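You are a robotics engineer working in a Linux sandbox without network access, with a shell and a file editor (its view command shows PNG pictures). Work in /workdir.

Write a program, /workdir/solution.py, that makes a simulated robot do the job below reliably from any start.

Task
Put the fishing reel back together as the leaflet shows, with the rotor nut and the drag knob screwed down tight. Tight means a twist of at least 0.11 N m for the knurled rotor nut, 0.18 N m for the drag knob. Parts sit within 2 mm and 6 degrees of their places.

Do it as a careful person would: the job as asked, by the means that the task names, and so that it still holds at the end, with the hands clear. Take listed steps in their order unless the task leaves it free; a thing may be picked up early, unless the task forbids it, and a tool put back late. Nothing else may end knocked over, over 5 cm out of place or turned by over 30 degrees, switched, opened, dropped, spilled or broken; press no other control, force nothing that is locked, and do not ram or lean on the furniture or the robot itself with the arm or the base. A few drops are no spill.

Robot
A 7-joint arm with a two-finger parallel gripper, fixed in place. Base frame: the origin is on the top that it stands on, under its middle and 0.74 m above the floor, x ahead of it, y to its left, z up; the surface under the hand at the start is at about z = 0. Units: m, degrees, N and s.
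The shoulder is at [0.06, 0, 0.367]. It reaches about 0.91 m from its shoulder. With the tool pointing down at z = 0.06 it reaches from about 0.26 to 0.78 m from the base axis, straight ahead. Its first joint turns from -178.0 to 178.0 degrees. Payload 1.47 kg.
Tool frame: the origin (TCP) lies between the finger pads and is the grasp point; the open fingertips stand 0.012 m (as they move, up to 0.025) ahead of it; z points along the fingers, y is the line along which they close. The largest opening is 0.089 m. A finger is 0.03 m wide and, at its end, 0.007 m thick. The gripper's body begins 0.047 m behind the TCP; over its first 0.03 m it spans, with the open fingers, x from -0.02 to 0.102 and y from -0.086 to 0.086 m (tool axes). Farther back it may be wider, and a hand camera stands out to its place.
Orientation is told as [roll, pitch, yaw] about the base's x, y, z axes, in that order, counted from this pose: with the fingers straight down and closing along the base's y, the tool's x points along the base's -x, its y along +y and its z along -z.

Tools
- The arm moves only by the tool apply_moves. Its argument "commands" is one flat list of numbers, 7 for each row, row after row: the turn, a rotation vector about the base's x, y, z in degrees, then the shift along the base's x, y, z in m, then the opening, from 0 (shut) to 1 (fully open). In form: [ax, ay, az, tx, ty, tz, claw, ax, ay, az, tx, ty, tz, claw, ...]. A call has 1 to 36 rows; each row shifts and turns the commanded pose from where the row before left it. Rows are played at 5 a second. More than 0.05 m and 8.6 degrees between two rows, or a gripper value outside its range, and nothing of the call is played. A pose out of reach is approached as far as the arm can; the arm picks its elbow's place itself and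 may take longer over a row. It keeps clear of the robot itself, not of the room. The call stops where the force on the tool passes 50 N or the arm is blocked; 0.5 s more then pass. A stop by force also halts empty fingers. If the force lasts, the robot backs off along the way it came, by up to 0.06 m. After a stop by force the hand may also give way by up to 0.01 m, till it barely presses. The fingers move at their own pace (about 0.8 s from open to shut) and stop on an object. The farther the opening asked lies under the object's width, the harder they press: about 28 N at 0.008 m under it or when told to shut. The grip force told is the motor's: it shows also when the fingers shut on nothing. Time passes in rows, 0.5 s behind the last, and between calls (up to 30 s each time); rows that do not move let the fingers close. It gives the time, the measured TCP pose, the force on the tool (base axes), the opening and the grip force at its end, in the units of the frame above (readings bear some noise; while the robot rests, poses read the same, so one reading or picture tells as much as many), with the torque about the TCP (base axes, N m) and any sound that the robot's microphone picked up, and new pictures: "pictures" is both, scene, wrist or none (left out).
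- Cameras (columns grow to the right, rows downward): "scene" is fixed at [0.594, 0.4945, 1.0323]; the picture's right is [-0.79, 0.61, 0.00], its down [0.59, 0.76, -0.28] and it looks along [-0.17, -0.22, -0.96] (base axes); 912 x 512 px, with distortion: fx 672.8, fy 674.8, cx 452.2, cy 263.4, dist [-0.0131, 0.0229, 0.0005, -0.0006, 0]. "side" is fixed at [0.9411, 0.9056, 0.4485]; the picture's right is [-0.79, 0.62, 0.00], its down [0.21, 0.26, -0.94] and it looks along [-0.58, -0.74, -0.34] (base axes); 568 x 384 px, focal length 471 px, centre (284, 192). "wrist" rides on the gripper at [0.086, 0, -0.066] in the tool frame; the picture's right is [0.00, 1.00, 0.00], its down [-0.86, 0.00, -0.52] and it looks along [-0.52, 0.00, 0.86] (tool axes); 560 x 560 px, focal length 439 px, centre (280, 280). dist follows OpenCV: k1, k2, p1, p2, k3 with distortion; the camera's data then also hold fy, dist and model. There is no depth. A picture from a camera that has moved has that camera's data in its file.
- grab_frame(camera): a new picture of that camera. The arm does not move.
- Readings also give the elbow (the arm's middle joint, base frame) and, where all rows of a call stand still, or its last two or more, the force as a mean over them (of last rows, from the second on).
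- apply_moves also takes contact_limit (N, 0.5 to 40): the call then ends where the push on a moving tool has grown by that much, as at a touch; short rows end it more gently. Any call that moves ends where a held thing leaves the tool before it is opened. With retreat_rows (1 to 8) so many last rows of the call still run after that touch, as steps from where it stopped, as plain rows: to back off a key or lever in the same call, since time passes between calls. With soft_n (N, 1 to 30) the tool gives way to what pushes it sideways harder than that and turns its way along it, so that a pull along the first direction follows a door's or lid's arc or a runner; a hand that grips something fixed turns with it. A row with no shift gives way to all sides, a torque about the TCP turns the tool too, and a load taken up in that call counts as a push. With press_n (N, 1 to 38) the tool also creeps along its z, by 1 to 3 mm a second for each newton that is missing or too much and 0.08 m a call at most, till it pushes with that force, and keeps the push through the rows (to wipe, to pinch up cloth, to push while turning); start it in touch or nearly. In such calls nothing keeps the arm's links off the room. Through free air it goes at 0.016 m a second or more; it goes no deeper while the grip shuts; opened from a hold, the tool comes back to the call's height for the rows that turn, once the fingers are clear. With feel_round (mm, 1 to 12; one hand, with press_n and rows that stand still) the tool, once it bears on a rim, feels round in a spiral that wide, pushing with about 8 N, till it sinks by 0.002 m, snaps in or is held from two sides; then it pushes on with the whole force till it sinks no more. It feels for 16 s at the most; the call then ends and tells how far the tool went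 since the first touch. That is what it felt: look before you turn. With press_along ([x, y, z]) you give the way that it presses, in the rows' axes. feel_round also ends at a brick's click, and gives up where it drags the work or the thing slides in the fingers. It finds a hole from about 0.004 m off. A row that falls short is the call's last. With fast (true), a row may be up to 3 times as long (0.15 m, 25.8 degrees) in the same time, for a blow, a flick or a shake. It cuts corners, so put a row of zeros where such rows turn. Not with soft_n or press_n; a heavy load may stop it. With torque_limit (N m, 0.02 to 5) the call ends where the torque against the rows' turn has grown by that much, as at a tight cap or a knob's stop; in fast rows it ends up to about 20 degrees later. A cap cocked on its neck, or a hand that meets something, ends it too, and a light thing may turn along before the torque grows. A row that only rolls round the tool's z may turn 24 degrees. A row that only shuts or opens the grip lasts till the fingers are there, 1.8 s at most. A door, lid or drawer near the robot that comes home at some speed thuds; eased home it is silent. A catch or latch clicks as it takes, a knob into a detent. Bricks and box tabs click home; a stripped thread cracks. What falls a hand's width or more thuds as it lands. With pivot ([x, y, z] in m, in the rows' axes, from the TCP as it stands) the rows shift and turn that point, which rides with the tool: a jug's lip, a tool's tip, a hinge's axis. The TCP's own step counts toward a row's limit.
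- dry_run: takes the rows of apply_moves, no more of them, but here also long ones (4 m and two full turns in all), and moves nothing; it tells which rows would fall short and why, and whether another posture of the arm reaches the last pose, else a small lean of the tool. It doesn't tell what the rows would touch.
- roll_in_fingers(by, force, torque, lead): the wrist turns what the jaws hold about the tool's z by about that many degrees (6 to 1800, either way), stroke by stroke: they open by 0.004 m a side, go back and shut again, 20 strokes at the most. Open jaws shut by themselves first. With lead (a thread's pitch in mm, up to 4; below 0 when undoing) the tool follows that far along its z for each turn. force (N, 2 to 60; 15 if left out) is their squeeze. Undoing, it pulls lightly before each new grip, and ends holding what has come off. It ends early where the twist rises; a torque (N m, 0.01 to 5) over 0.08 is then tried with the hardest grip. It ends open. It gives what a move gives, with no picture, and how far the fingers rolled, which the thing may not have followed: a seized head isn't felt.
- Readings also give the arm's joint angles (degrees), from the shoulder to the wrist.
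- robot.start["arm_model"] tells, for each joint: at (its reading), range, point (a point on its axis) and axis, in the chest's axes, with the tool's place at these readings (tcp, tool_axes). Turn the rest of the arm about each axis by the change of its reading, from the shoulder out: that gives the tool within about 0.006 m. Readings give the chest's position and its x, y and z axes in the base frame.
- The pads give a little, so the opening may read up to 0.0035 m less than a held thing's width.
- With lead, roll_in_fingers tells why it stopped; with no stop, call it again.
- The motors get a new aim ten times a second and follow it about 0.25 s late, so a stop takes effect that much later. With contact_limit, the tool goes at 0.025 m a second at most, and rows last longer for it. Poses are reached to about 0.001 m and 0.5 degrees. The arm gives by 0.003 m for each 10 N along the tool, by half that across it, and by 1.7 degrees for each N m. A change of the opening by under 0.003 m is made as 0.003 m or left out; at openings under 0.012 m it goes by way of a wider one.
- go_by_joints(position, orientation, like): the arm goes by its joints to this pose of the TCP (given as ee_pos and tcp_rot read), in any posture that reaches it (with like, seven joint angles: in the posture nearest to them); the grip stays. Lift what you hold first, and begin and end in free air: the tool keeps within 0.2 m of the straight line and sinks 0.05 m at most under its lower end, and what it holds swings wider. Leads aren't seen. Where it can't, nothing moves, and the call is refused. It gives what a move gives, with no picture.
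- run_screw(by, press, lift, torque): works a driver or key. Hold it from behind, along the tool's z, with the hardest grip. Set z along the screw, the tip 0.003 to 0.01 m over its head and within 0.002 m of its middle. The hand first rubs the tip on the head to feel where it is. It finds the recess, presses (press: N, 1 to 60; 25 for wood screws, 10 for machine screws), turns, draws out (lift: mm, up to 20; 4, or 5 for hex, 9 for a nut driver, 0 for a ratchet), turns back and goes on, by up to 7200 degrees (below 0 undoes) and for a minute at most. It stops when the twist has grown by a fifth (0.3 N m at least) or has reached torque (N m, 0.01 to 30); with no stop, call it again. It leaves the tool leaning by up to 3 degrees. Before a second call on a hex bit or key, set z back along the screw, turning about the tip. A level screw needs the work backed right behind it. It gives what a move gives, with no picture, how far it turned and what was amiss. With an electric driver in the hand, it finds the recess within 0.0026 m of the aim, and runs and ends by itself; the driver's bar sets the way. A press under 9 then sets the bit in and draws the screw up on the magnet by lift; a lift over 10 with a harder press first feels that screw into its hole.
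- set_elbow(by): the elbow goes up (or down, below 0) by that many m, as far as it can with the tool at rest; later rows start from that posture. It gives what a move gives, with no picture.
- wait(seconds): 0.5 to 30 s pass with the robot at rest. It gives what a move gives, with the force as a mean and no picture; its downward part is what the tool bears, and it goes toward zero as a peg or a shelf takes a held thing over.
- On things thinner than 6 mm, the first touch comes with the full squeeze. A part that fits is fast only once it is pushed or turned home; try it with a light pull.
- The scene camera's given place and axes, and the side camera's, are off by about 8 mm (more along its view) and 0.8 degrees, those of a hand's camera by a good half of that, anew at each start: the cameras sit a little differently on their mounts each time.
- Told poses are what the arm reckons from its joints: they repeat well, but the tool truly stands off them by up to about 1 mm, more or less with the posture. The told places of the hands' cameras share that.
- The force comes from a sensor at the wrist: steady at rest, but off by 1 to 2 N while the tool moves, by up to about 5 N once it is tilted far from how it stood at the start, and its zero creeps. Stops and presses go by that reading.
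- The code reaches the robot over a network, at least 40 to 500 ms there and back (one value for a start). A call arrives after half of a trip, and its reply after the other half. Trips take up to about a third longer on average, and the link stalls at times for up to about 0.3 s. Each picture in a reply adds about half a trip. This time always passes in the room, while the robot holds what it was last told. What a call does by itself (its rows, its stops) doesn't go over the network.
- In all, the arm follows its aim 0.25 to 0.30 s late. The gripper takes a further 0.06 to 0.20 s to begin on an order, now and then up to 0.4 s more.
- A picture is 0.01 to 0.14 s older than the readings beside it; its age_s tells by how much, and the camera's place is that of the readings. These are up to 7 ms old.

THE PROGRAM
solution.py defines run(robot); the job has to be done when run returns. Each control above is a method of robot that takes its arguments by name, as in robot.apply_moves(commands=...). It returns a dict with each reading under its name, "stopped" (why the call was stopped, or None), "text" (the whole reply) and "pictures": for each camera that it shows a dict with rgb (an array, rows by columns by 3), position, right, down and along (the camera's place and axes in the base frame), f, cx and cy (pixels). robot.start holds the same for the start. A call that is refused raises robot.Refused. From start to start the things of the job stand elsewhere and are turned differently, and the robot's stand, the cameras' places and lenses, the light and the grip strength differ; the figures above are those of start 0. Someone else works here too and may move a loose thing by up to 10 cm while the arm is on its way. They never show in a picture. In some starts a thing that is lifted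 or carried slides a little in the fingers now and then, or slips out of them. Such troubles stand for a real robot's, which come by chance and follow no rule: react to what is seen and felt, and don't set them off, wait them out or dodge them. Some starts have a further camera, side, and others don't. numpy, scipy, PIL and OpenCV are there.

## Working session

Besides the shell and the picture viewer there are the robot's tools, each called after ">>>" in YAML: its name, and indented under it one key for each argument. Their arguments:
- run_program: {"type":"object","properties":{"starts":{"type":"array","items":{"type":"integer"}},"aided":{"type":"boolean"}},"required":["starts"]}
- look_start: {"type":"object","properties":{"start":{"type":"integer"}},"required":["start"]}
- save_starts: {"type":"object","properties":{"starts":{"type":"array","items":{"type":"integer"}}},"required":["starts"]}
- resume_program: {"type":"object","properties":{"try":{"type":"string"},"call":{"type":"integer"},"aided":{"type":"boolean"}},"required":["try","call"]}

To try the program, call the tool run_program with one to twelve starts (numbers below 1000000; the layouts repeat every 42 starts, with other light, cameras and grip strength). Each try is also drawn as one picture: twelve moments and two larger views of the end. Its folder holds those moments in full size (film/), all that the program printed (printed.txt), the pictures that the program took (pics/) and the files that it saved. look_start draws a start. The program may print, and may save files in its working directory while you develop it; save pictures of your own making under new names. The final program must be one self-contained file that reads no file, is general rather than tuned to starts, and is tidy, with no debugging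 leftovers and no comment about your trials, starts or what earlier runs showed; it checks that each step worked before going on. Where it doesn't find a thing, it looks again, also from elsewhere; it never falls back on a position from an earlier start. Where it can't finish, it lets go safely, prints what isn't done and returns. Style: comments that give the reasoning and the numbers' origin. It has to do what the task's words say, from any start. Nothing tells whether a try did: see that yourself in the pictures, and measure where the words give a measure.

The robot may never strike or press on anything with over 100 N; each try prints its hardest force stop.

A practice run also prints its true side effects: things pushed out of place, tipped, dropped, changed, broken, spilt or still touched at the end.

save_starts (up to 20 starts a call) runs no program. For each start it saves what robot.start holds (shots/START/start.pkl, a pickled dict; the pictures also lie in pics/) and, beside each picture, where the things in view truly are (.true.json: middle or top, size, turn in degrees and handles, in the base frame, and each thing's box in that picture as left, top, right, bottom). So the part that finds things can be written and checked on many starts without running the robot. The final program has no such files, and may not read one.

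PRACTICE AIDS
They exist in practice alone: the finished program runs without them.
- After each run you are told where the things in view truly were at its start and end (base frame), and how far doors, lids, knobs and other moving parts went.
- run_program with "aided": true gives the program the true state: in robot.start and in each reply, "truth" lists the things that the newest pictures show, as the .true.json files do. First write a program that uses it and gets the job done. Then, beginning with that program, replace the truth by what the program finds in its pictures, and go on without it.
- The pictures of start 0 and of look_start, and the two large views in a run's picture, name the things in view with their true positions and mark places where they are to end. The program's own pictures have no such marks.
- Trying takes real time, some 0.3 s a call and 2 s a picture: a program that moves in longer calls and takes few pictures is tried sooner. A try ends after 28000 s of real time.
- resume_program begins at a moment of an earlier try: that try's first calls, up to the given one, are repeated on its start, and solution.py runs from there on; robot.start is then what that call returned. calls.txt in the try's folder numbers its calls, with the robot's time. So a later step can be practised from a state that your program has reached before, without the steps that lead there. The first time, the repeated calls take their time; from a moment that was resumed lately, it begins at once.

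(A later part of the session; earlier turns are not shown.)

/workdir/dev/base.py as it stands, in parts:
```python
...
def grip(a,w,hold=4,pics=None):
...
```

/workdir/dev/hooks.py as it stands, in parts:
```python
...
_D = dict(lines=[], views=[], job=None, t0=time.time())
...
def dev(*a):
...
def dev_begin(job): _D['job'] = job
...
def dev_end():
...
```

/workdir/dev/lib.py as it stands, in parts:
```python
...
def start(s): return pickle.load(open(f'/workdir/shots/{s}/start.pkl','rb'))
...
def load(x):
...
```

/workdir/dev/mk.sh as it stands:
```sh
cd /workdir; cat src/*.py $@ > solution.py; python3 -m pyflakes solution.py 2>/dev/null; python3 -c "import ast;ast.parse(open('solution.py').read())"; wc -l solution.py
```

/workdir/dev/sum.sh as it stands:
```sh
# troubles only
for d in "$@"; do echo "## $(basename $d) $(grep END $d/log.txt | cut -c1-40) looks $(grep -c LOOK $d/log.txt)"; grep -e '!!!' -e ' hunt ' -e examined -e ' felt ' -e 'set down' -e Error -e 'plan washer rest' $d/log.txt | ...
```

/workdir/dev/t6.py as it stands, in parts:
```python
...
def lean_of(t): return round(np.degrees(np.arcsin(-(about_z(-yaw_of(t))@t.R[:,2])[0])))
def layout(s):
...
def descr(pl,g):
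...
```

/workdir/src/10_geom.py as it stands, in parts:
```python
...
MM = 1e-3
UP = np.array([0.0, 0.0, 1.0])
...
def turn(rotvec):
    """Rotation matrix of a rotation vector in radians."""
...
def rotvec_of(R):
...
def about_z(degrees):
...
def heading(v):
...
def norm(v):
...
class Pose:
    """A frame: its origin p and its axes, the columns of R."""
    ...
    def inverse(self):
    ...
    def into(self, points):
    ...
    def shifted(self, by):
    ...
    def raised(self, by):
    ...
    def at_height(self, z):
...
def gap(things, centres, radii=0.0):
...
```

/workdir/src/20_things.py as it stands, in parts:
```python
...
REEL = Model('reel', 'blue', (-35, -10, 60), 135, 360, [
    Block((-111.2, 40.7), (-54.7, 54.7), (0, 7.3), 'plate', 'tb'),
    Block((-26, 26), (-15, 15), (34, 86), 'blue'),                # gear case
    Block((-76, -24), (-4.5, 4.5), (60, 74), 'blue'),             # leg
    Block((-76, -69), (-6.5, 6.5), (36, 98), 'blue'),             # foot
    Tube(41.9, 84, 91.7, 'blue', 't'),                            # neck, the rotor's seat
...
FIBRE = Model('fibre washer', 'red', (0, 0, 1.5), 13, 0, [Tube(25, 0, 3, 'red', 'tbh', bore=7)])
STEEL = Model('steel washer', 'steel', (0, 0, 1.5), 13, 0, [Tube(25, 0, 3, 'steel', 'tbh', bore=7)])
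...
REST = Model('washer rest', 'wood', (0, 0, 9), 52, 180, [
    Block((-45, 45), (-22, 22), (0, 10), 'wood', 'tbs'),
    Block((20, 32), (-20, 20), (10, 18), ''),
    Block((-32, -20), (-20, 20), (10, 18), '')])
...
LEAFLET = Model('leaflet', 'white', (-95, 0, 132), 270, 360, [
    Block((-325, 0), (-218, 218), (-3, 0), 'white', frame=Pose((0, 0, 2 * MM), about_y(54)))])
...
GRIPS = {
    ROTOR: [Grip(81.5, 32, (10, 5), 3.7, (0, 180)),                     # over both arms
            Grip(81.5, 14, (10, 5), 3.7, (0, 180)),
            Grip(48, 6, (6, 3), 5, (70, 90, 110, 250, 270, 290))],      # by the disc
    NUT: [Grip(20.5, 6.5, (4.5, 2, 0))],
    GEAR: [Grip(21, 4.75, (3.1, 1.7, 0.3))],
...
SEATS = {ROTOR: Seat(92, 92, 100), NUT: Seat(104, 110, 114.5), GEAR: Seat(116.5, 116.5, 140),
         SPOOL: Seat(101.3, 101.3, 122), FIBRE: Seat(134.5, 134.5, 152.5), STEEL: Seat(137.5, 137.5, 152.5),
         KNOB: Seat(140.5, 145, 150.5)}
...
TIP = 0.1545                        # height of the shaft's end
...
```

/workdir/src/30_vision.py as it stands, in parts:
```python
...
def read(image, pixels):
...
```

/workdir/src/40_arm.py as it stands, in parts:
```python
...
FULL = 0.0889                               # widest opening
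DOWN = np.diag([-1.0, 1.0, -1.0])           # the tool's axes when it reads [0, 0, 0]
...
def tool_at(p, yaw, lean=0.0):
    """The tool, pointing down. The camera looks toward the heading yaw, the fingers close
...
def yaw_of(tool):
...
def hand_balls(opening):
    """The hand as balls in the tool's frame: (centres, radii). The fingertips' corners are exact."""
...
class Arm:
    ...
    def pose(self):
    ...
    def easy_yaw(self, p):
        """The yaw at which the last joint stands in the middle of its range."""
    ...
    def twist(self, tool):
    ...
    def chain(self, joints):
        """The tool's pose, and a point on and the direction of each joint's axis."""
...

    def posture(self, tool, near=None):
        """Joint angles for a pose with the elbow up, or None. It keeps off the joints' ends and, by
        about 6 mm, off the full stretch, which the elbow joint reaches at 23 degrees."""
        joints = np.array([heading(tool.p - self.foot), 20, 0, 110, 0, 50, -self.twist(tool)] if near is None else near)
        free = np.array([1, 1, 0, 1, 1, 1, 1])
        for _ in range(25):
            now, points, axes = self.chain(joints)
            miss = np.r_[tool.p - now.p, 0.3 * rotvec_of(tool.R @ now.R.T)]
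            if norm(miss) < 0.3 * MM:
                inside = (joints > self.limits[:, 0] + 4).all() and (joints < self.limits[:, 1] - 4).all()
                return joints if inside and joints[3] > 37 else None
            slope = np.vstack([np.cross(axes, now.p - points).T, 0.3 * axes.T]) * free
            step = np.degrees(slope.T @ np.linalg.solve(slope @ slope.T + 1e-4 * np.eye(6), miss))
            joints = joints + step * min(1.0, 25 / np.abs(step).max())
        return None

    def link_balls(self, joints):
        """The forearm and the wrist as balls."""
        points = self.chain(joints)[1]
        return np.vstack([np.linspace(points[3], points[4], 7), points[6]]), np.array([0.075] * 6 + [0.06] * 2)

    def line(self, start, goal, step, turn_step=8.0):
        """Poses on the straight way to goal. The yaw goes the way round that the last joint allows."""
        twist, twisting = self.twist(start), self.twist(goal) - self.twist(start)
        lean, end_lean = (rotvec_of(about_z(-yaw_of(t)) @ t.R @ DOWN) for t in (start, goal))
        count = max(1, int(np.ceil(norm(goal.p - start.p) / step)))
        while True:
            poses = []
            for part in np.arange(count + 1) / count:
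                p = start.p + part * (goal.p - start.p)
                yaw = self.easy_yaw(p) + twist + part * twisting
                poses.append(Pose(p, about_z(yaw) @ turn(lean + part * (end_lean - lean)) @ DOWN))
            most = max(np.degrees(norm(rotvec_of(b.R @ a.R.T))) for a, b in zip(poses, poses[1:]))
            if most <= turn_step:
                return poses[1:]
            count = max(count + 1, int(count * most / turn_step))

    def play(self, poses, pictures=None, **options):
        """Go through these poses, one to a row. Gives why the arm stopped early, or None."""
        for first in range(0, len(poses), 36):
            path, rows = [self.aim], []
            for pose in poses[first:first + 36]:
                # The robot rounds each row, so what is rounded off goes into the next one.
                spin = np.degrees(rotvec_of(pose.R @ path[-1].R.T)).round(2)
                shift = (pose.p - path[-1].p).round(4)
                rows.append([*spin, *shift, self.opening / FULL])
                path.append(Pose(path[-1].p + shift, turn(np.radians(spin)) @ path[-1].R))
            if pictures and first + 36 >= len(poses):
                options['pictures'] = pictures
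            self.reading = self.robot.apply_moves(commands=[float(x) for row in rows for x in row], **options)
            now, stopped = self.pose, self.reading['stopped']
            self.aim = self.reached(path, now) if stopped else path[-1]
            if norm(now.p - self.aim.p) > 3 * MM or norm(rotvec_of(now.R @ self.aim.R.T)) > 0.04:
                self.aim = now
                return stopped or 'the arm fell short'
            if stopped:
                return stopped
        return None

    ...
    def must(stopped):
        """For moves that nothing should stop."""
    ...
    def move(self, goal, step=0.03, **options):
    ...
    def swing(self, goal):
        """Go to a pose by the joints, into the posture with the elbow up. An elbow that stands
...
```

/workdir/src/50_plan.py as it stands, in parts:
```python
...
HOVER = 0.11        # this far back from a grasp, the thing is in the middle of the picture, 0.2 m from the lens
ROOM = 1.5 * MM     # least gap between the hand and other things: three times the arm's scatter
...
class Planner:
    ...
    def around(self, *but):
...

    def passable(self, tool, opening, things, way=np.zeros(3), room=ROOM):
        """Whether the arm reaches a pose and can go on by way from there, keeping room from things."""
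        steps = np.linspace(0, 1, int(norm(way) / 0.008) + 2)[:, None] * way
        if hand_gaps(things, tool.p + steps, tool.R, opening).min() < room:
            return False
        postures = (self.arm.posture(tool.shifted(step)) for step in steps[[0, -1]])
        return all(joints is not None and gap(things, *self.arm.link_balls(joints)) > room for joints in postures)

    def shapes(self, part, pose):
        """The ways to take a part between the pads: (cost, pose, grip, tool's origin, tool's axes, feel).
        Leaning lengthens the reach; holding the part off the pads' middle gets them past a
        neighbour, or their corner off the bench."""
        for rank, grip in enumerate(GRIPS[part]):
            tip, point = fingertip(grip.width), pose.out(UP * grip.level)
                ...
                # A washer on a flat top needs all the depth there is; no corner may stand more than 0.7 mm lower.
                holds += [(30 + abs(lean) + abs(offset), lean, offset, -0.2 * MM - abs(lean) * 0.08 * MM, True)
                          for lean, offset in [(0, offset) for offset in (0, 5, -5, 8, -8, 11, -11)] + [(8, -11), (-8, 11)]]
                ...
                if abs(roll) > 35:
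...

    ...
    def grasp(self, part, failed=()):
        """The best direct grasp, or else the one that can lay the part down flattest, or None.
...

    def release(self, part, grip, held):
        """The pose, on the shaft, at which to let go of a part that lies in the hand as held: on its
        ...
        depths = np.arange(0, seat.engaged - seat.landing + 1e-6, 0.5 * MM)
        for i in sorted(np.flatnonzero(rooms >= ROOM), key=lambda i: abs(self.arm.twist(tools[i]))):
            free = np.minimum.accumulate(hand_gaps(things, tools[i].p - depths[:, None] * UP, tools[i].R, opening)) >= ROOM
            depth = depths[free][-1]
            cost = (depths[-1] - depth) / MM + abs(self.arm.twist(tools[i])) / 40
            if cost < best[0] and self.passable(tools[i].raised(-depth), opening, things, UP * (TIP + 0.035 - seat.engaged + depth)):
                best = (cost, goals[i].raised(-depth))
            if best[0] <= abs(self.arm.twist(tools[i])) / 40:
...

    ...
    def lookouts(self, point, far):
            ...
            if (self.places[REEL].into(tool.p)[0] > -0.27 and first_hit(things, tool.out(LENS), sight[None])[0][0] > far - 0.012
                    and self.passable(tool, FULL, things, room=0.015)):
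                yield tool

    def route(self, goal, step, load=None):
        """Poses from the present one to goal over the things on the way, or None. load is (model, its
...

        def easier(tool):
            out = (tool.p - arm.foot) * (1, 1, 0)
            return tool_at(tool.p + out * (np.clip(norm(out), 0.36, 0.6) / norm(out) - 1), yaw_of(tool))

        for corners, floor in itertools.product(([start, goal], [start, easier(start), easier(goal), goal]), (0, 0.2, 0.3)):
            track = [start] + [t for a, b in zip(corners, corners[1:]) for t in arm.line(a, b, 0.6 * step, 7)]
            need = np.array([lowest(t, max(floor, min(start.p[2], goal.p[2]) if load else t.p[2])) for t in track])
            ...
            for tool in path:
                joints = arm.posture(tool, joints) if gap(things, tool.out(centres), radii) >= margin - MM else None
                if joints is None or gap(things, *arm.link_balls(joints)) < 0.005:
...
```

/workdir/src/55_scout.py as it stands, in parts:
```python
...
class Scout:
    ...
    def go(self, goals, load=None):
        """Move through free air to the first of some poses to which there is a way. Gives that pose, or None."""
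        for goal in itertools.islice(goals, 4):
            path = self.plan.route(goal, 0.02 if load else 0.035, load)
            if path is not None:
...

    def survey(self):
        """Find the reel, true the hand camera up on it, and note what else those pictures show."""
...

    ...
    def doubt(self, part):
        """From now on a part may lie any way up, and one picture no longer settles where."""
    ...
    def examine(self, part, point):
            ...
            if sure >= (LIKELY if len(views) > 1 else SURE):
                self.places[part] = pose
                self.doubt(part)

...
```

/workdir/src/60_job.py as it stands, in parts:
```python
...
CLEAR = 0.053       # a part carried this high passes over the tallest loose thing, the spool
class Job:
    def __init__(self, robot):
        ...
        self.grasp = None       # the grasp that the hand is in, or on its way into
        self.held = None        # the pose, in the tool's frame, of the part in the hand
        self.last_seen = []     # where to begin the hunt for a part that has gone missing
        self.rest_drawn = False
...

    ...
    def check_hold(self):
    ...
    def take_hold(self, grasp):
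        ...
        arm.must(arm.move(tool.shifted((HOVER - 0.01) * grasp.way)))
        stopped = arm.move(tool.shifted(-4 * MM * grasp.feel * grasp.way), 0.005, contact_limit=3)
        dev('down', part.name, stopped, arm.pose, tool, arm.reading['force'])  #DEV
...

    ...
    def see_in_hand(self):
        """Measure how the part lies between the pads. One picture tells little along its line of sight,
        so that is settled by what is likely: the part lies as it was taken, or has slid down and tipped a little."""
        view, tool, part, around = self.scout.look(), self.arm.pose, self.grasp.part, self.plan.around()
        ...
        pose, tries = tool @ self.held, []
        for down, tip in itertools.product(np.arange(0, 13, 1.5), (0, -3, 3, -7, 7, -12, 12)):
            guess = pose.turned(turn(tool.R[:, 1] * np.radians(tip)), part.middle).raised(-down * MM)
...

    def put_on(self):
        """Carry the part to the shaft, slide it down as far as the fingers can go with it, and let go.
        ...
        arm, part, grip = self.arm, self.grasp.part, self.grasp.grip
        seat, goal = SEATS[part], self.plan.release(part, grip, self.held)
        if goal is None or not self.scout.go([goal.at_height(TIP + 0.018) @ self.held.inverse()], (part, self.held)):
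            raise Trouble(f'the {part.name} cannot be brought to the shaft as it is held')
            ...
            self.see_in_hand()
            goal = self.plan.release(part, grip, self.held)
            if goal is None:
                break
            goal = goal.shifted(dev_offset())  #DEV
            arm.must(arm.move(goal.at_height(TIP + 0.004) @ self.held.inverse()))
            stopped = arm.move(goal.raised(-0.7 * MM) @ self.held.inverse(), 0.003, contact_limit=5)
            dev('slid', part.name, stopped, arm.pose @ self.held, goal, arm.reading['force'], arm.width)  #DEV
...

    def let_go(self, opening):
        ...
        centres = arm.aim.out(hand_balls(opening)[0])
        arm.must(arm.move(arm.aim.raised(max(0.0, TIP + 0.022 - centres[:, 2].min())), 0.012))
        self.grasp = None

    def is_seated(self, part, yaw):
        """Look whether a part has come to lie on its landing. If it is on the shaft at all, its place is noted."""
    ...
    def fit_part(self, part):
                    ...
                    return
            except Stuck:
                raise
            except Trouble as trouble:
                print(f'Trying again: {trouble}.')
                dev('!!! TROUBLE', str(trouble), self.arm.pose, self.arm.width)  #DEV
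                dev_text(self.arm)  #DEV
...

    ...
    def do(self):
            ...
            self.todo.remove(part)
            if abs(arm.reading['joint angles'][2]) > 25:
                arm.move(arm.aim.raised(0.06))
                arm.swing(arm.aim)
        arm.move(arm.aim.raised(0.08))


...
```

```bash
cd /workdir && python3 - <<'E'
p='/workdir/src/40_arm.py'; s=open(p).read()
a=s.index("    def posture("); b=s.index("    def link_balls")
s=s[:a]+'''    def posture(self, tool, near=None, spare=4):
        """Joint angles for a pose with the elbow up, or None. It keeps spare degrees off the joints' ends, off
        the full stretch (the fourth joint at 23 degrees) and off a flip of the wrist (the fifth at 90)."""
        joints = np.array([heading(tool.p - self.foot), 20, 0, 110, 0, 50, -self.twist(tool)] if near is None else near)
        free = np.array([1, 1, 0, 1, 1, 1, 1])
        for _ in range(25):
            now, points, axes = self.chain(joints)
            miss = np.r_[tool.p - now.p, 0.3 * rotvec_of(tool.R @ now.R.T)]
            if norm(miss) < 0.3 * MM:
                inside = (joints > self.limits[:, 0] + spare).all() and (joints < self.limits[:, 1] - spare).all()
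                return joints if inside and joints[3] > 29 + 2 * spare and abs(joints[4]) < 80 - 3 * spare else None
            slope = np.vstack([np.cross(axes, now.p - points).T, 0.3 * axes.T]) * free
            step = np.degrees(slope.T @ np.linalg.solve(slope @ slope.T + 1e-4 * np.eye(6), miss))
            joints = joints + step * min(1.0, 25 / np.abs(step).max())
        return None

'''+s[b:]
a=s.index("    def line("); b=s.index("    def play(")
s=s[:a]+'''    def line(self, start, goal, step, turn_step=8.0):
        """Poses on the straight way to goal. The tool's tilt, and its turn about itself, change evenly
        as seen from the arm's own plane: so the last joint goes the way round that it can."""
        def attitude(tool):
            R = about_z(-self.easy_yaw(tool.p)) @ tool.R @ DOWN
            tilt = np.cross(UP, R[:, 2])
            tilt *= np.arctan2(norm(tilt), R[2, 2]) / (norm(tilt) + 1e-12)
            return np.r_[tilt, heading(turn(-tilt) @ R[:, 0])]

        first, last = attitude(start), attitude(goal)
        count = max(1, int(np.ceil(norm(goal.p - start.p) / step)))
        while True:
            poses = [Pose(p, about_z(self.easy_yaw(p)) @ turn(now[:3]) @ about_z(now[3]) @ DOWN) for p, now
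                     in zip(np.linspace(start.p, goal.p, count + 1), np.linspace(first, last, count + 1))]
            most = max(np.degrees(norm(rotvec_of(b.R @ a.R.T))) for a, b in zip(poses, poses[1:]))
            if most <= turn_step:
                return poses[1:]
            count = max(count + 1, int(count * most / turn_step))

'''+s[b:]
open(p,'w').write(s)

p='/workdir/src/50_plan.py'; s=open(p).read()
s=s.replace("joints = arm.posture(tool, joints) if gap","joints = arm.posture(tool, joints, 1) if gap")
s=s.replace("def release(self, part, grip, held):","def release(self, part, grip, held, room=ROOM):")
s=s.replace("np.flatnonzero(rooms >= ROOM), key","np.flatnonzero(rooms >= room), key").replace("tools[i].R, opening)) >= ROOM","tools[i].R, opening)) >= room")
s=s.replace('''            if cost < best[0] and self.passable(tools[i].raised(-depth), opening, things, UP * (TIP + 0.035 - seat.engaged + depth)):
''','''            rise = UP * (TIP + 0.035 - seat.engaged + depth)
            if cost < best[0] and self.passable(tools[i].raised(-depth), opening, things, rise, room):
''')
s=s.replace("-0.2 * MM - abs(lean) * 0.08 * MM","-0.7 * MM - abs(lean) * 0.08 * MM")
s=s.replace('''    def passable(self, tool, opening, things, way=np.zeros(3), room=ROOM):''','''    def passable(self, tool, opening, things, way=np.zeros(3), room=ROOM, spare=4):''')
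s=s.replace("self.arm.posture(tool.shifted(step)) for","self.arm.posture(tool.shifted(step), None, spare) for")
s=s.replace("self.passable(tool, FULL, things, room=0.015)","self.passable(tool, FULL, things, room=0.015, spare=10)")
open(p,'w').write(s)

p='/workdir/src/55_scout.py'; s=open(p).read()
s=s.replace('''        for goal in itertools.islice(goals, 4):
''','''        if load is None and max(abs(self.arm.reading['joint angles'][2]), abs(self.arm.reading['joint angles'][4]) - 35) > 35:
            self.straighten()
        for goal in itertools.islice(goals, 4):
''')
s=s.replace('''    def survey(self):''','''    def straighten(self):
        """The arm picks its elbow's place itself, and that drifts. High over the bench,
        bring it back to the posture that the plans reckon with."""
        arm = self.arm
        high = self.plan.easier(arm.aim).at_height(0.32)
        arm.play(self.plan.route(high, 0.035) or arm.line(arm.aim, arm.aim.at_height(0.32), 0.03))
        arm.swing(high)
        dev('straightened', arm.pose, np.round(arm.reading['joint angles']))  #DEV

    def survey(self):''')
s=s.replace('''                self.places[part] = pose
                self.doubt(part)''','''                self.places[part] = pose.raised(max(0.0, -pose.out(part.corners)[:, 2].min()))
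                self.doubt(part)''')
open(p,'w').write(s)

p='/workdir/src/50_plan.py'; s=open(p).read()
s=s.replace('''        def easier(tool):
            out = (tool.p - arm.foot) * (1, 1, 0)
            return tool_at(tool.p + out * (np.clip(norm(out), 0.36, 0.6) / norm(out) - 1), yaw_of(tool))

        for corners, floor in itertools.product(([start, goal], [start, easier(start), easier(goal), goal]), (0, 0.2, 0.3)):
''','''        detour = [start, self.easier(start), self.easier(goal), goal]
        for corners, floor in itertools.product(([start, goal], detour), (0, 0.2, 0.3)):
''')
s=s.replace('''    def route(self''','''    def easier(self, tool):
        """The nearest pose that points straight down, well within the arm's reach."""
        out = (tool.p - self.arm.foot) * (1, 1, 0)
        return tool_at(tool.p + out * (np.clip(norm(out), 0.36, 0.6) / norm(out) - 1), yaw_of(tool))

    def route(self''')
open(p,'w').write(s)

p='/workdir/src/60_job.py'; s=open(p).read()
s=s.replace("-4 * MM * grasp.feel","-4.5 * MM * grasp.feel")
s=s.replace("np.arange(0, 13, 1.5), (0, -3","np.arange(-6, 13, 1.5), (0, -3").replace("or has slid down and tipped a little","or has slid and tipped a little")
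s=s.replace('''        seat, goal = SEATS[part], self.plan.release(part, grip, self.held)
''','''        seat, goal = SEATS[part], self.where_to_let_go()
''')
s=s.replace('''            goal = self.plan.release(part, grip, self.held)
''','''            goal = self.where_to_let_go()
''')
s=s.replace('''    def put_on(self):''','''    def where_to_let_go(self):
        """A part may lie in the hand a little otherwise than planned; the fingers may then come down to a touch."""
        hold = self.grasp.part, self.grasp.grip, self.held
        return self.plan.release(*hold) or self.plan.release(*hold, room=0.0)

    def slide_on(self, goal):
        """Lower the part over the shaft. Gives whether it is far enough on to go the rest by itself."""
        arm, engaged = self.arm, SEATS[self.grasp.part].engaged + 0.5 * MM
        arm.must(arm.move(goal.at_height(TIP + 0.004) @ self.held.inverse()))
        for push in (5, 10, None):
            if push:        # the shaft's chamfer draws a hole in from 1.3 mm off, but that takes some force
                arm.move(goal.raised(-0.7 * MM) @ self.held.inverse(), 0.003, contact_limit=push)
            else:           # it stands on the shaft's end or on a shoulder: feel for the hole, then ease off
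                arm.play([arm.aim] * 2, press_n=8, feel_round=3, press_along=[0, 0, -1])
                dev('felt', arm.pose @ self.held, arm.reading['force'], arm.width)  #DEV
                arm.play([arm.aim] * 6, soft_n=2)
            dev('slid', self.grasp.part.name, push, arm.reading['stopped'], arm.pose @ self.held, goal, arm.reading['force'], arm.width)  #DEV
            self.check_hold()
            if (arm.pose @ self.held).p[2] < engaged:
                return True
        return False

    def put_on(self):''')
a=s.index("            arm.must(arm.move(goal.at_height(TIP + 0.004) @ self.held.inverse()))\n            stopped"); b=s.index("                self.held = None\n                self.let_go")
s=s[:a]+"            if self.slide_on(goal):\n"+s[b:]
s=s.replace("        seat, goal = SEATS[part], self.where_to_let_go()\n","        goal = self.where_to_let_go()\n")
s=s.replace("        arm.must(arm.move(arm.aim.raised(max(0.0, TIP + 0.022 - centres[:, 2].min())), 0.012))\n","        arm.move(arm.aim.raised(max(0.0, TIP + 0.022 - centres[:, 2].min())), 0.012)\n")
s=s.replace('''            except Stuck:
                raise
''','''            except Stuck:
                if self.held is None and part not in self.places and self.is_seated(part, self.places[REEL].yaw):
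                    return
                raise
''')
s=s.replace('''            if abs(arm.reading['joint angles'][2]) > 25:
                arm.move(arm.aim.raised(0.06))
                arm.swing(arm.aim)
''','')
open(p,'w').write(s)
E
cat > dev/t6b.py <<'E'
exec(open('/workdir/dev/t6.py').read().split("if __name__")[0])
# whole job offline: grasp, lift, route
for s in (map(int,sys.argv[1:])):
    a,P,pl=layout(s); o=f'{s}:'; t0=time.time(); a.reading=dict(a.reading); a.aim=tool_at(P[REEL].p+UP*.2,a.easy_yaw(P[REEL].p))
    for m in SEATS:
        g=pl.grasp(m); r=norm((P[m].p-a.foot)[:2]); bad=''
        if g is None or not g.direct:
            o+=f' {m.name[:7]}!!(r={r:.2f})'
            if m in (FIBRE,STEEL):
                gr=pl.grasp(REST); o+=' REST:'+(descr.__call__(pl,gr) if 0 else f'l{lean_of(gr.tool)}' if gr else 'None'); sh=0.035*about_z(heading(a.foot-P[REST].p))[:,0]
                for t in (REST,FIBRE,STEEL):
                    if P[t].p[2]<.05: P[t]=P[t].shifted(sh)
                g=pl.grasp(m)
        if g:
            a.opening=a.reading['gripper_width']=g.opening
            if pl.route(g.tool.shifted(HOVER*g.way),.035) is None: bad+=' NOROUTE1'
            body=g.pose.out(m.corners)
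            for far in np.arange(0.015,HOVER+MM,0.005):
                if (body+far*g.way)[:,2].min()>CLEAR and gap(pl.around(m),body+far*g.way)>0.012: break
            a.aim=g.tool.shifted(far*g.way); a.opening=a.reading['gripper_width']=g.grip.width
            rel=pl.release(m,g.grip,g.held); goal=rel.at_height(TIP+.018)@g.held.inverse()
            if pl.route(goal,.02,(m,g.held)) is None: bad+=' NOROUTE2'
            a.aim=goal; j=a.posture(g.tool)
            if bad or abs(lean_of(g.tool))>8 or g.grip is not GRIPS[m][0] or abs(j[4])>30: o+=f' {m.name[-5:]}(r={r:.2f} {descr(pl,g)} j5={j[4]:.0f}{bad})'
        P[m]=P[REEL].raised(SEATS[m].home)
    print(o,f'{time.time()-t0:.0f}s',flush=True)
E
(python3 dev/t6b.py $(seq 0 2 41) > /tmp/a.txt 2>&1 & python3 dev/t6b.py $(seq 1 2 41) > /tmp/b.txt 2>&1; wait); cat /tmp/a.txt /tmp/b.txt | sort -n | grep -v ': [0-9]*s$' | cut -c1-260
```

```text
1:  gear(r=0.78 G0 l24 o-11 b0.3 g3.0 z+0 j5=-4) 9s
2: asher(r=0.76 G0 l24 o-8 b3.2 g4.0 z+18 j5=27) asher(r=0.81 G0 l40 o-8 b2.0 g3.6 z+15 j5=49 NOROUTE2) 10s
4: asher(r=0.75 G0 l24 o-8 b3.2 g4.0 z+15 j5=-28) 6s
6: asher(r=0.74 G0 l16 o-0 b2.0 g3.8 z+18 j5=18) asher(r=0.79 G0 l48 o-11 b2.0 g5.2 z+14 j5=61) 7s
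8: spool(r=0.20 G0 l-8 o-0 b13.0 g19.2 z+12 j5=-33) asher(r=0.78 G0 l24 o-8 b3.2 g4.0 z+15 j5=20) 7s
11: asher(r=0.21 G0 l-16 o-0 b2.0 g3.8 z+18 j5=66) asher(r=0.16 G0 l-16 o11 b2.0 g4.9 z+12 j5=68) 49s
13: spool(r=0.78 G0 l16 o5 b13.0 g16.0 z+16 j5=0) 5s
15: asher(r=0.76 G0 l24 o-8 b3.2 g4.0 z+15 j5=-27) 6s
16: asher(r=0.75 G0 l24 o-8 b3.2 g4.0 z+18 j5=28) steel w!!(r=0.81) REST:l24 asher(r=0.81 G0 l32 o-8 b2.0 g4.3 z+15 j5=40) 8s
17: asher(r=0.75 G0 l16 o-0 b2.0 g3.8 z+15 j5=16) 7s
18: asher(r=0.75 G0 l16 o-11 b2.0 g5.2 z+12 j5=-17) 6s
20:  knob(r=0.75 G0 l16 o-5 b4.5 g2.8 z+1 j5=3) 5s
21: spool(r=0.77 G0 l16 o-0 b13.0 g17.4 z+14 j5=2) 5s
22: asher(r=0.75 G0 l16 o-0 b2.0 g3.8 z+15 j5=17) 6s
24: rotor(r=0.75 G0 l16 o0 b10.0 g20.9 z+0 j5=-16) 10s
26: asher(r=0.79 G0 l32 o-8 b2.0 g4.3 z+15 j5=39) 7s
28: asher(r=0.78 G0 l24 o-8 b3.2 g4.0 z+15 j5=22) 5s
33:  knob(r=0.77 G0 l16 o-5 b4.5 g2.8 z+1 j5=1) 5s
36: asher(r=0.76 G0 l24 o-8 b3.2 g4.0 z+15 j5=27) 6s
37:  knob(r=0.80 G0 l32 o-8 b2.3 g4.0 z+0 j5=-6) 5s
38: asher(r=0.77 G0 l24 o-8 b3.2 g4.0 z+18 j5=23) asher(r=0.82 G0 l40 o-8 b2.0 g3.6 z+15 j5=47 NOROUTE2) 8s
40: asher(r=0.77 G0 l24 o-8 b3.2 g4.0 z+15 j5=-26) 9s
41: spool(r=0.80 G0 l24 o-0 b13.0 g15.9 z+15 j5=1) 6s
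```

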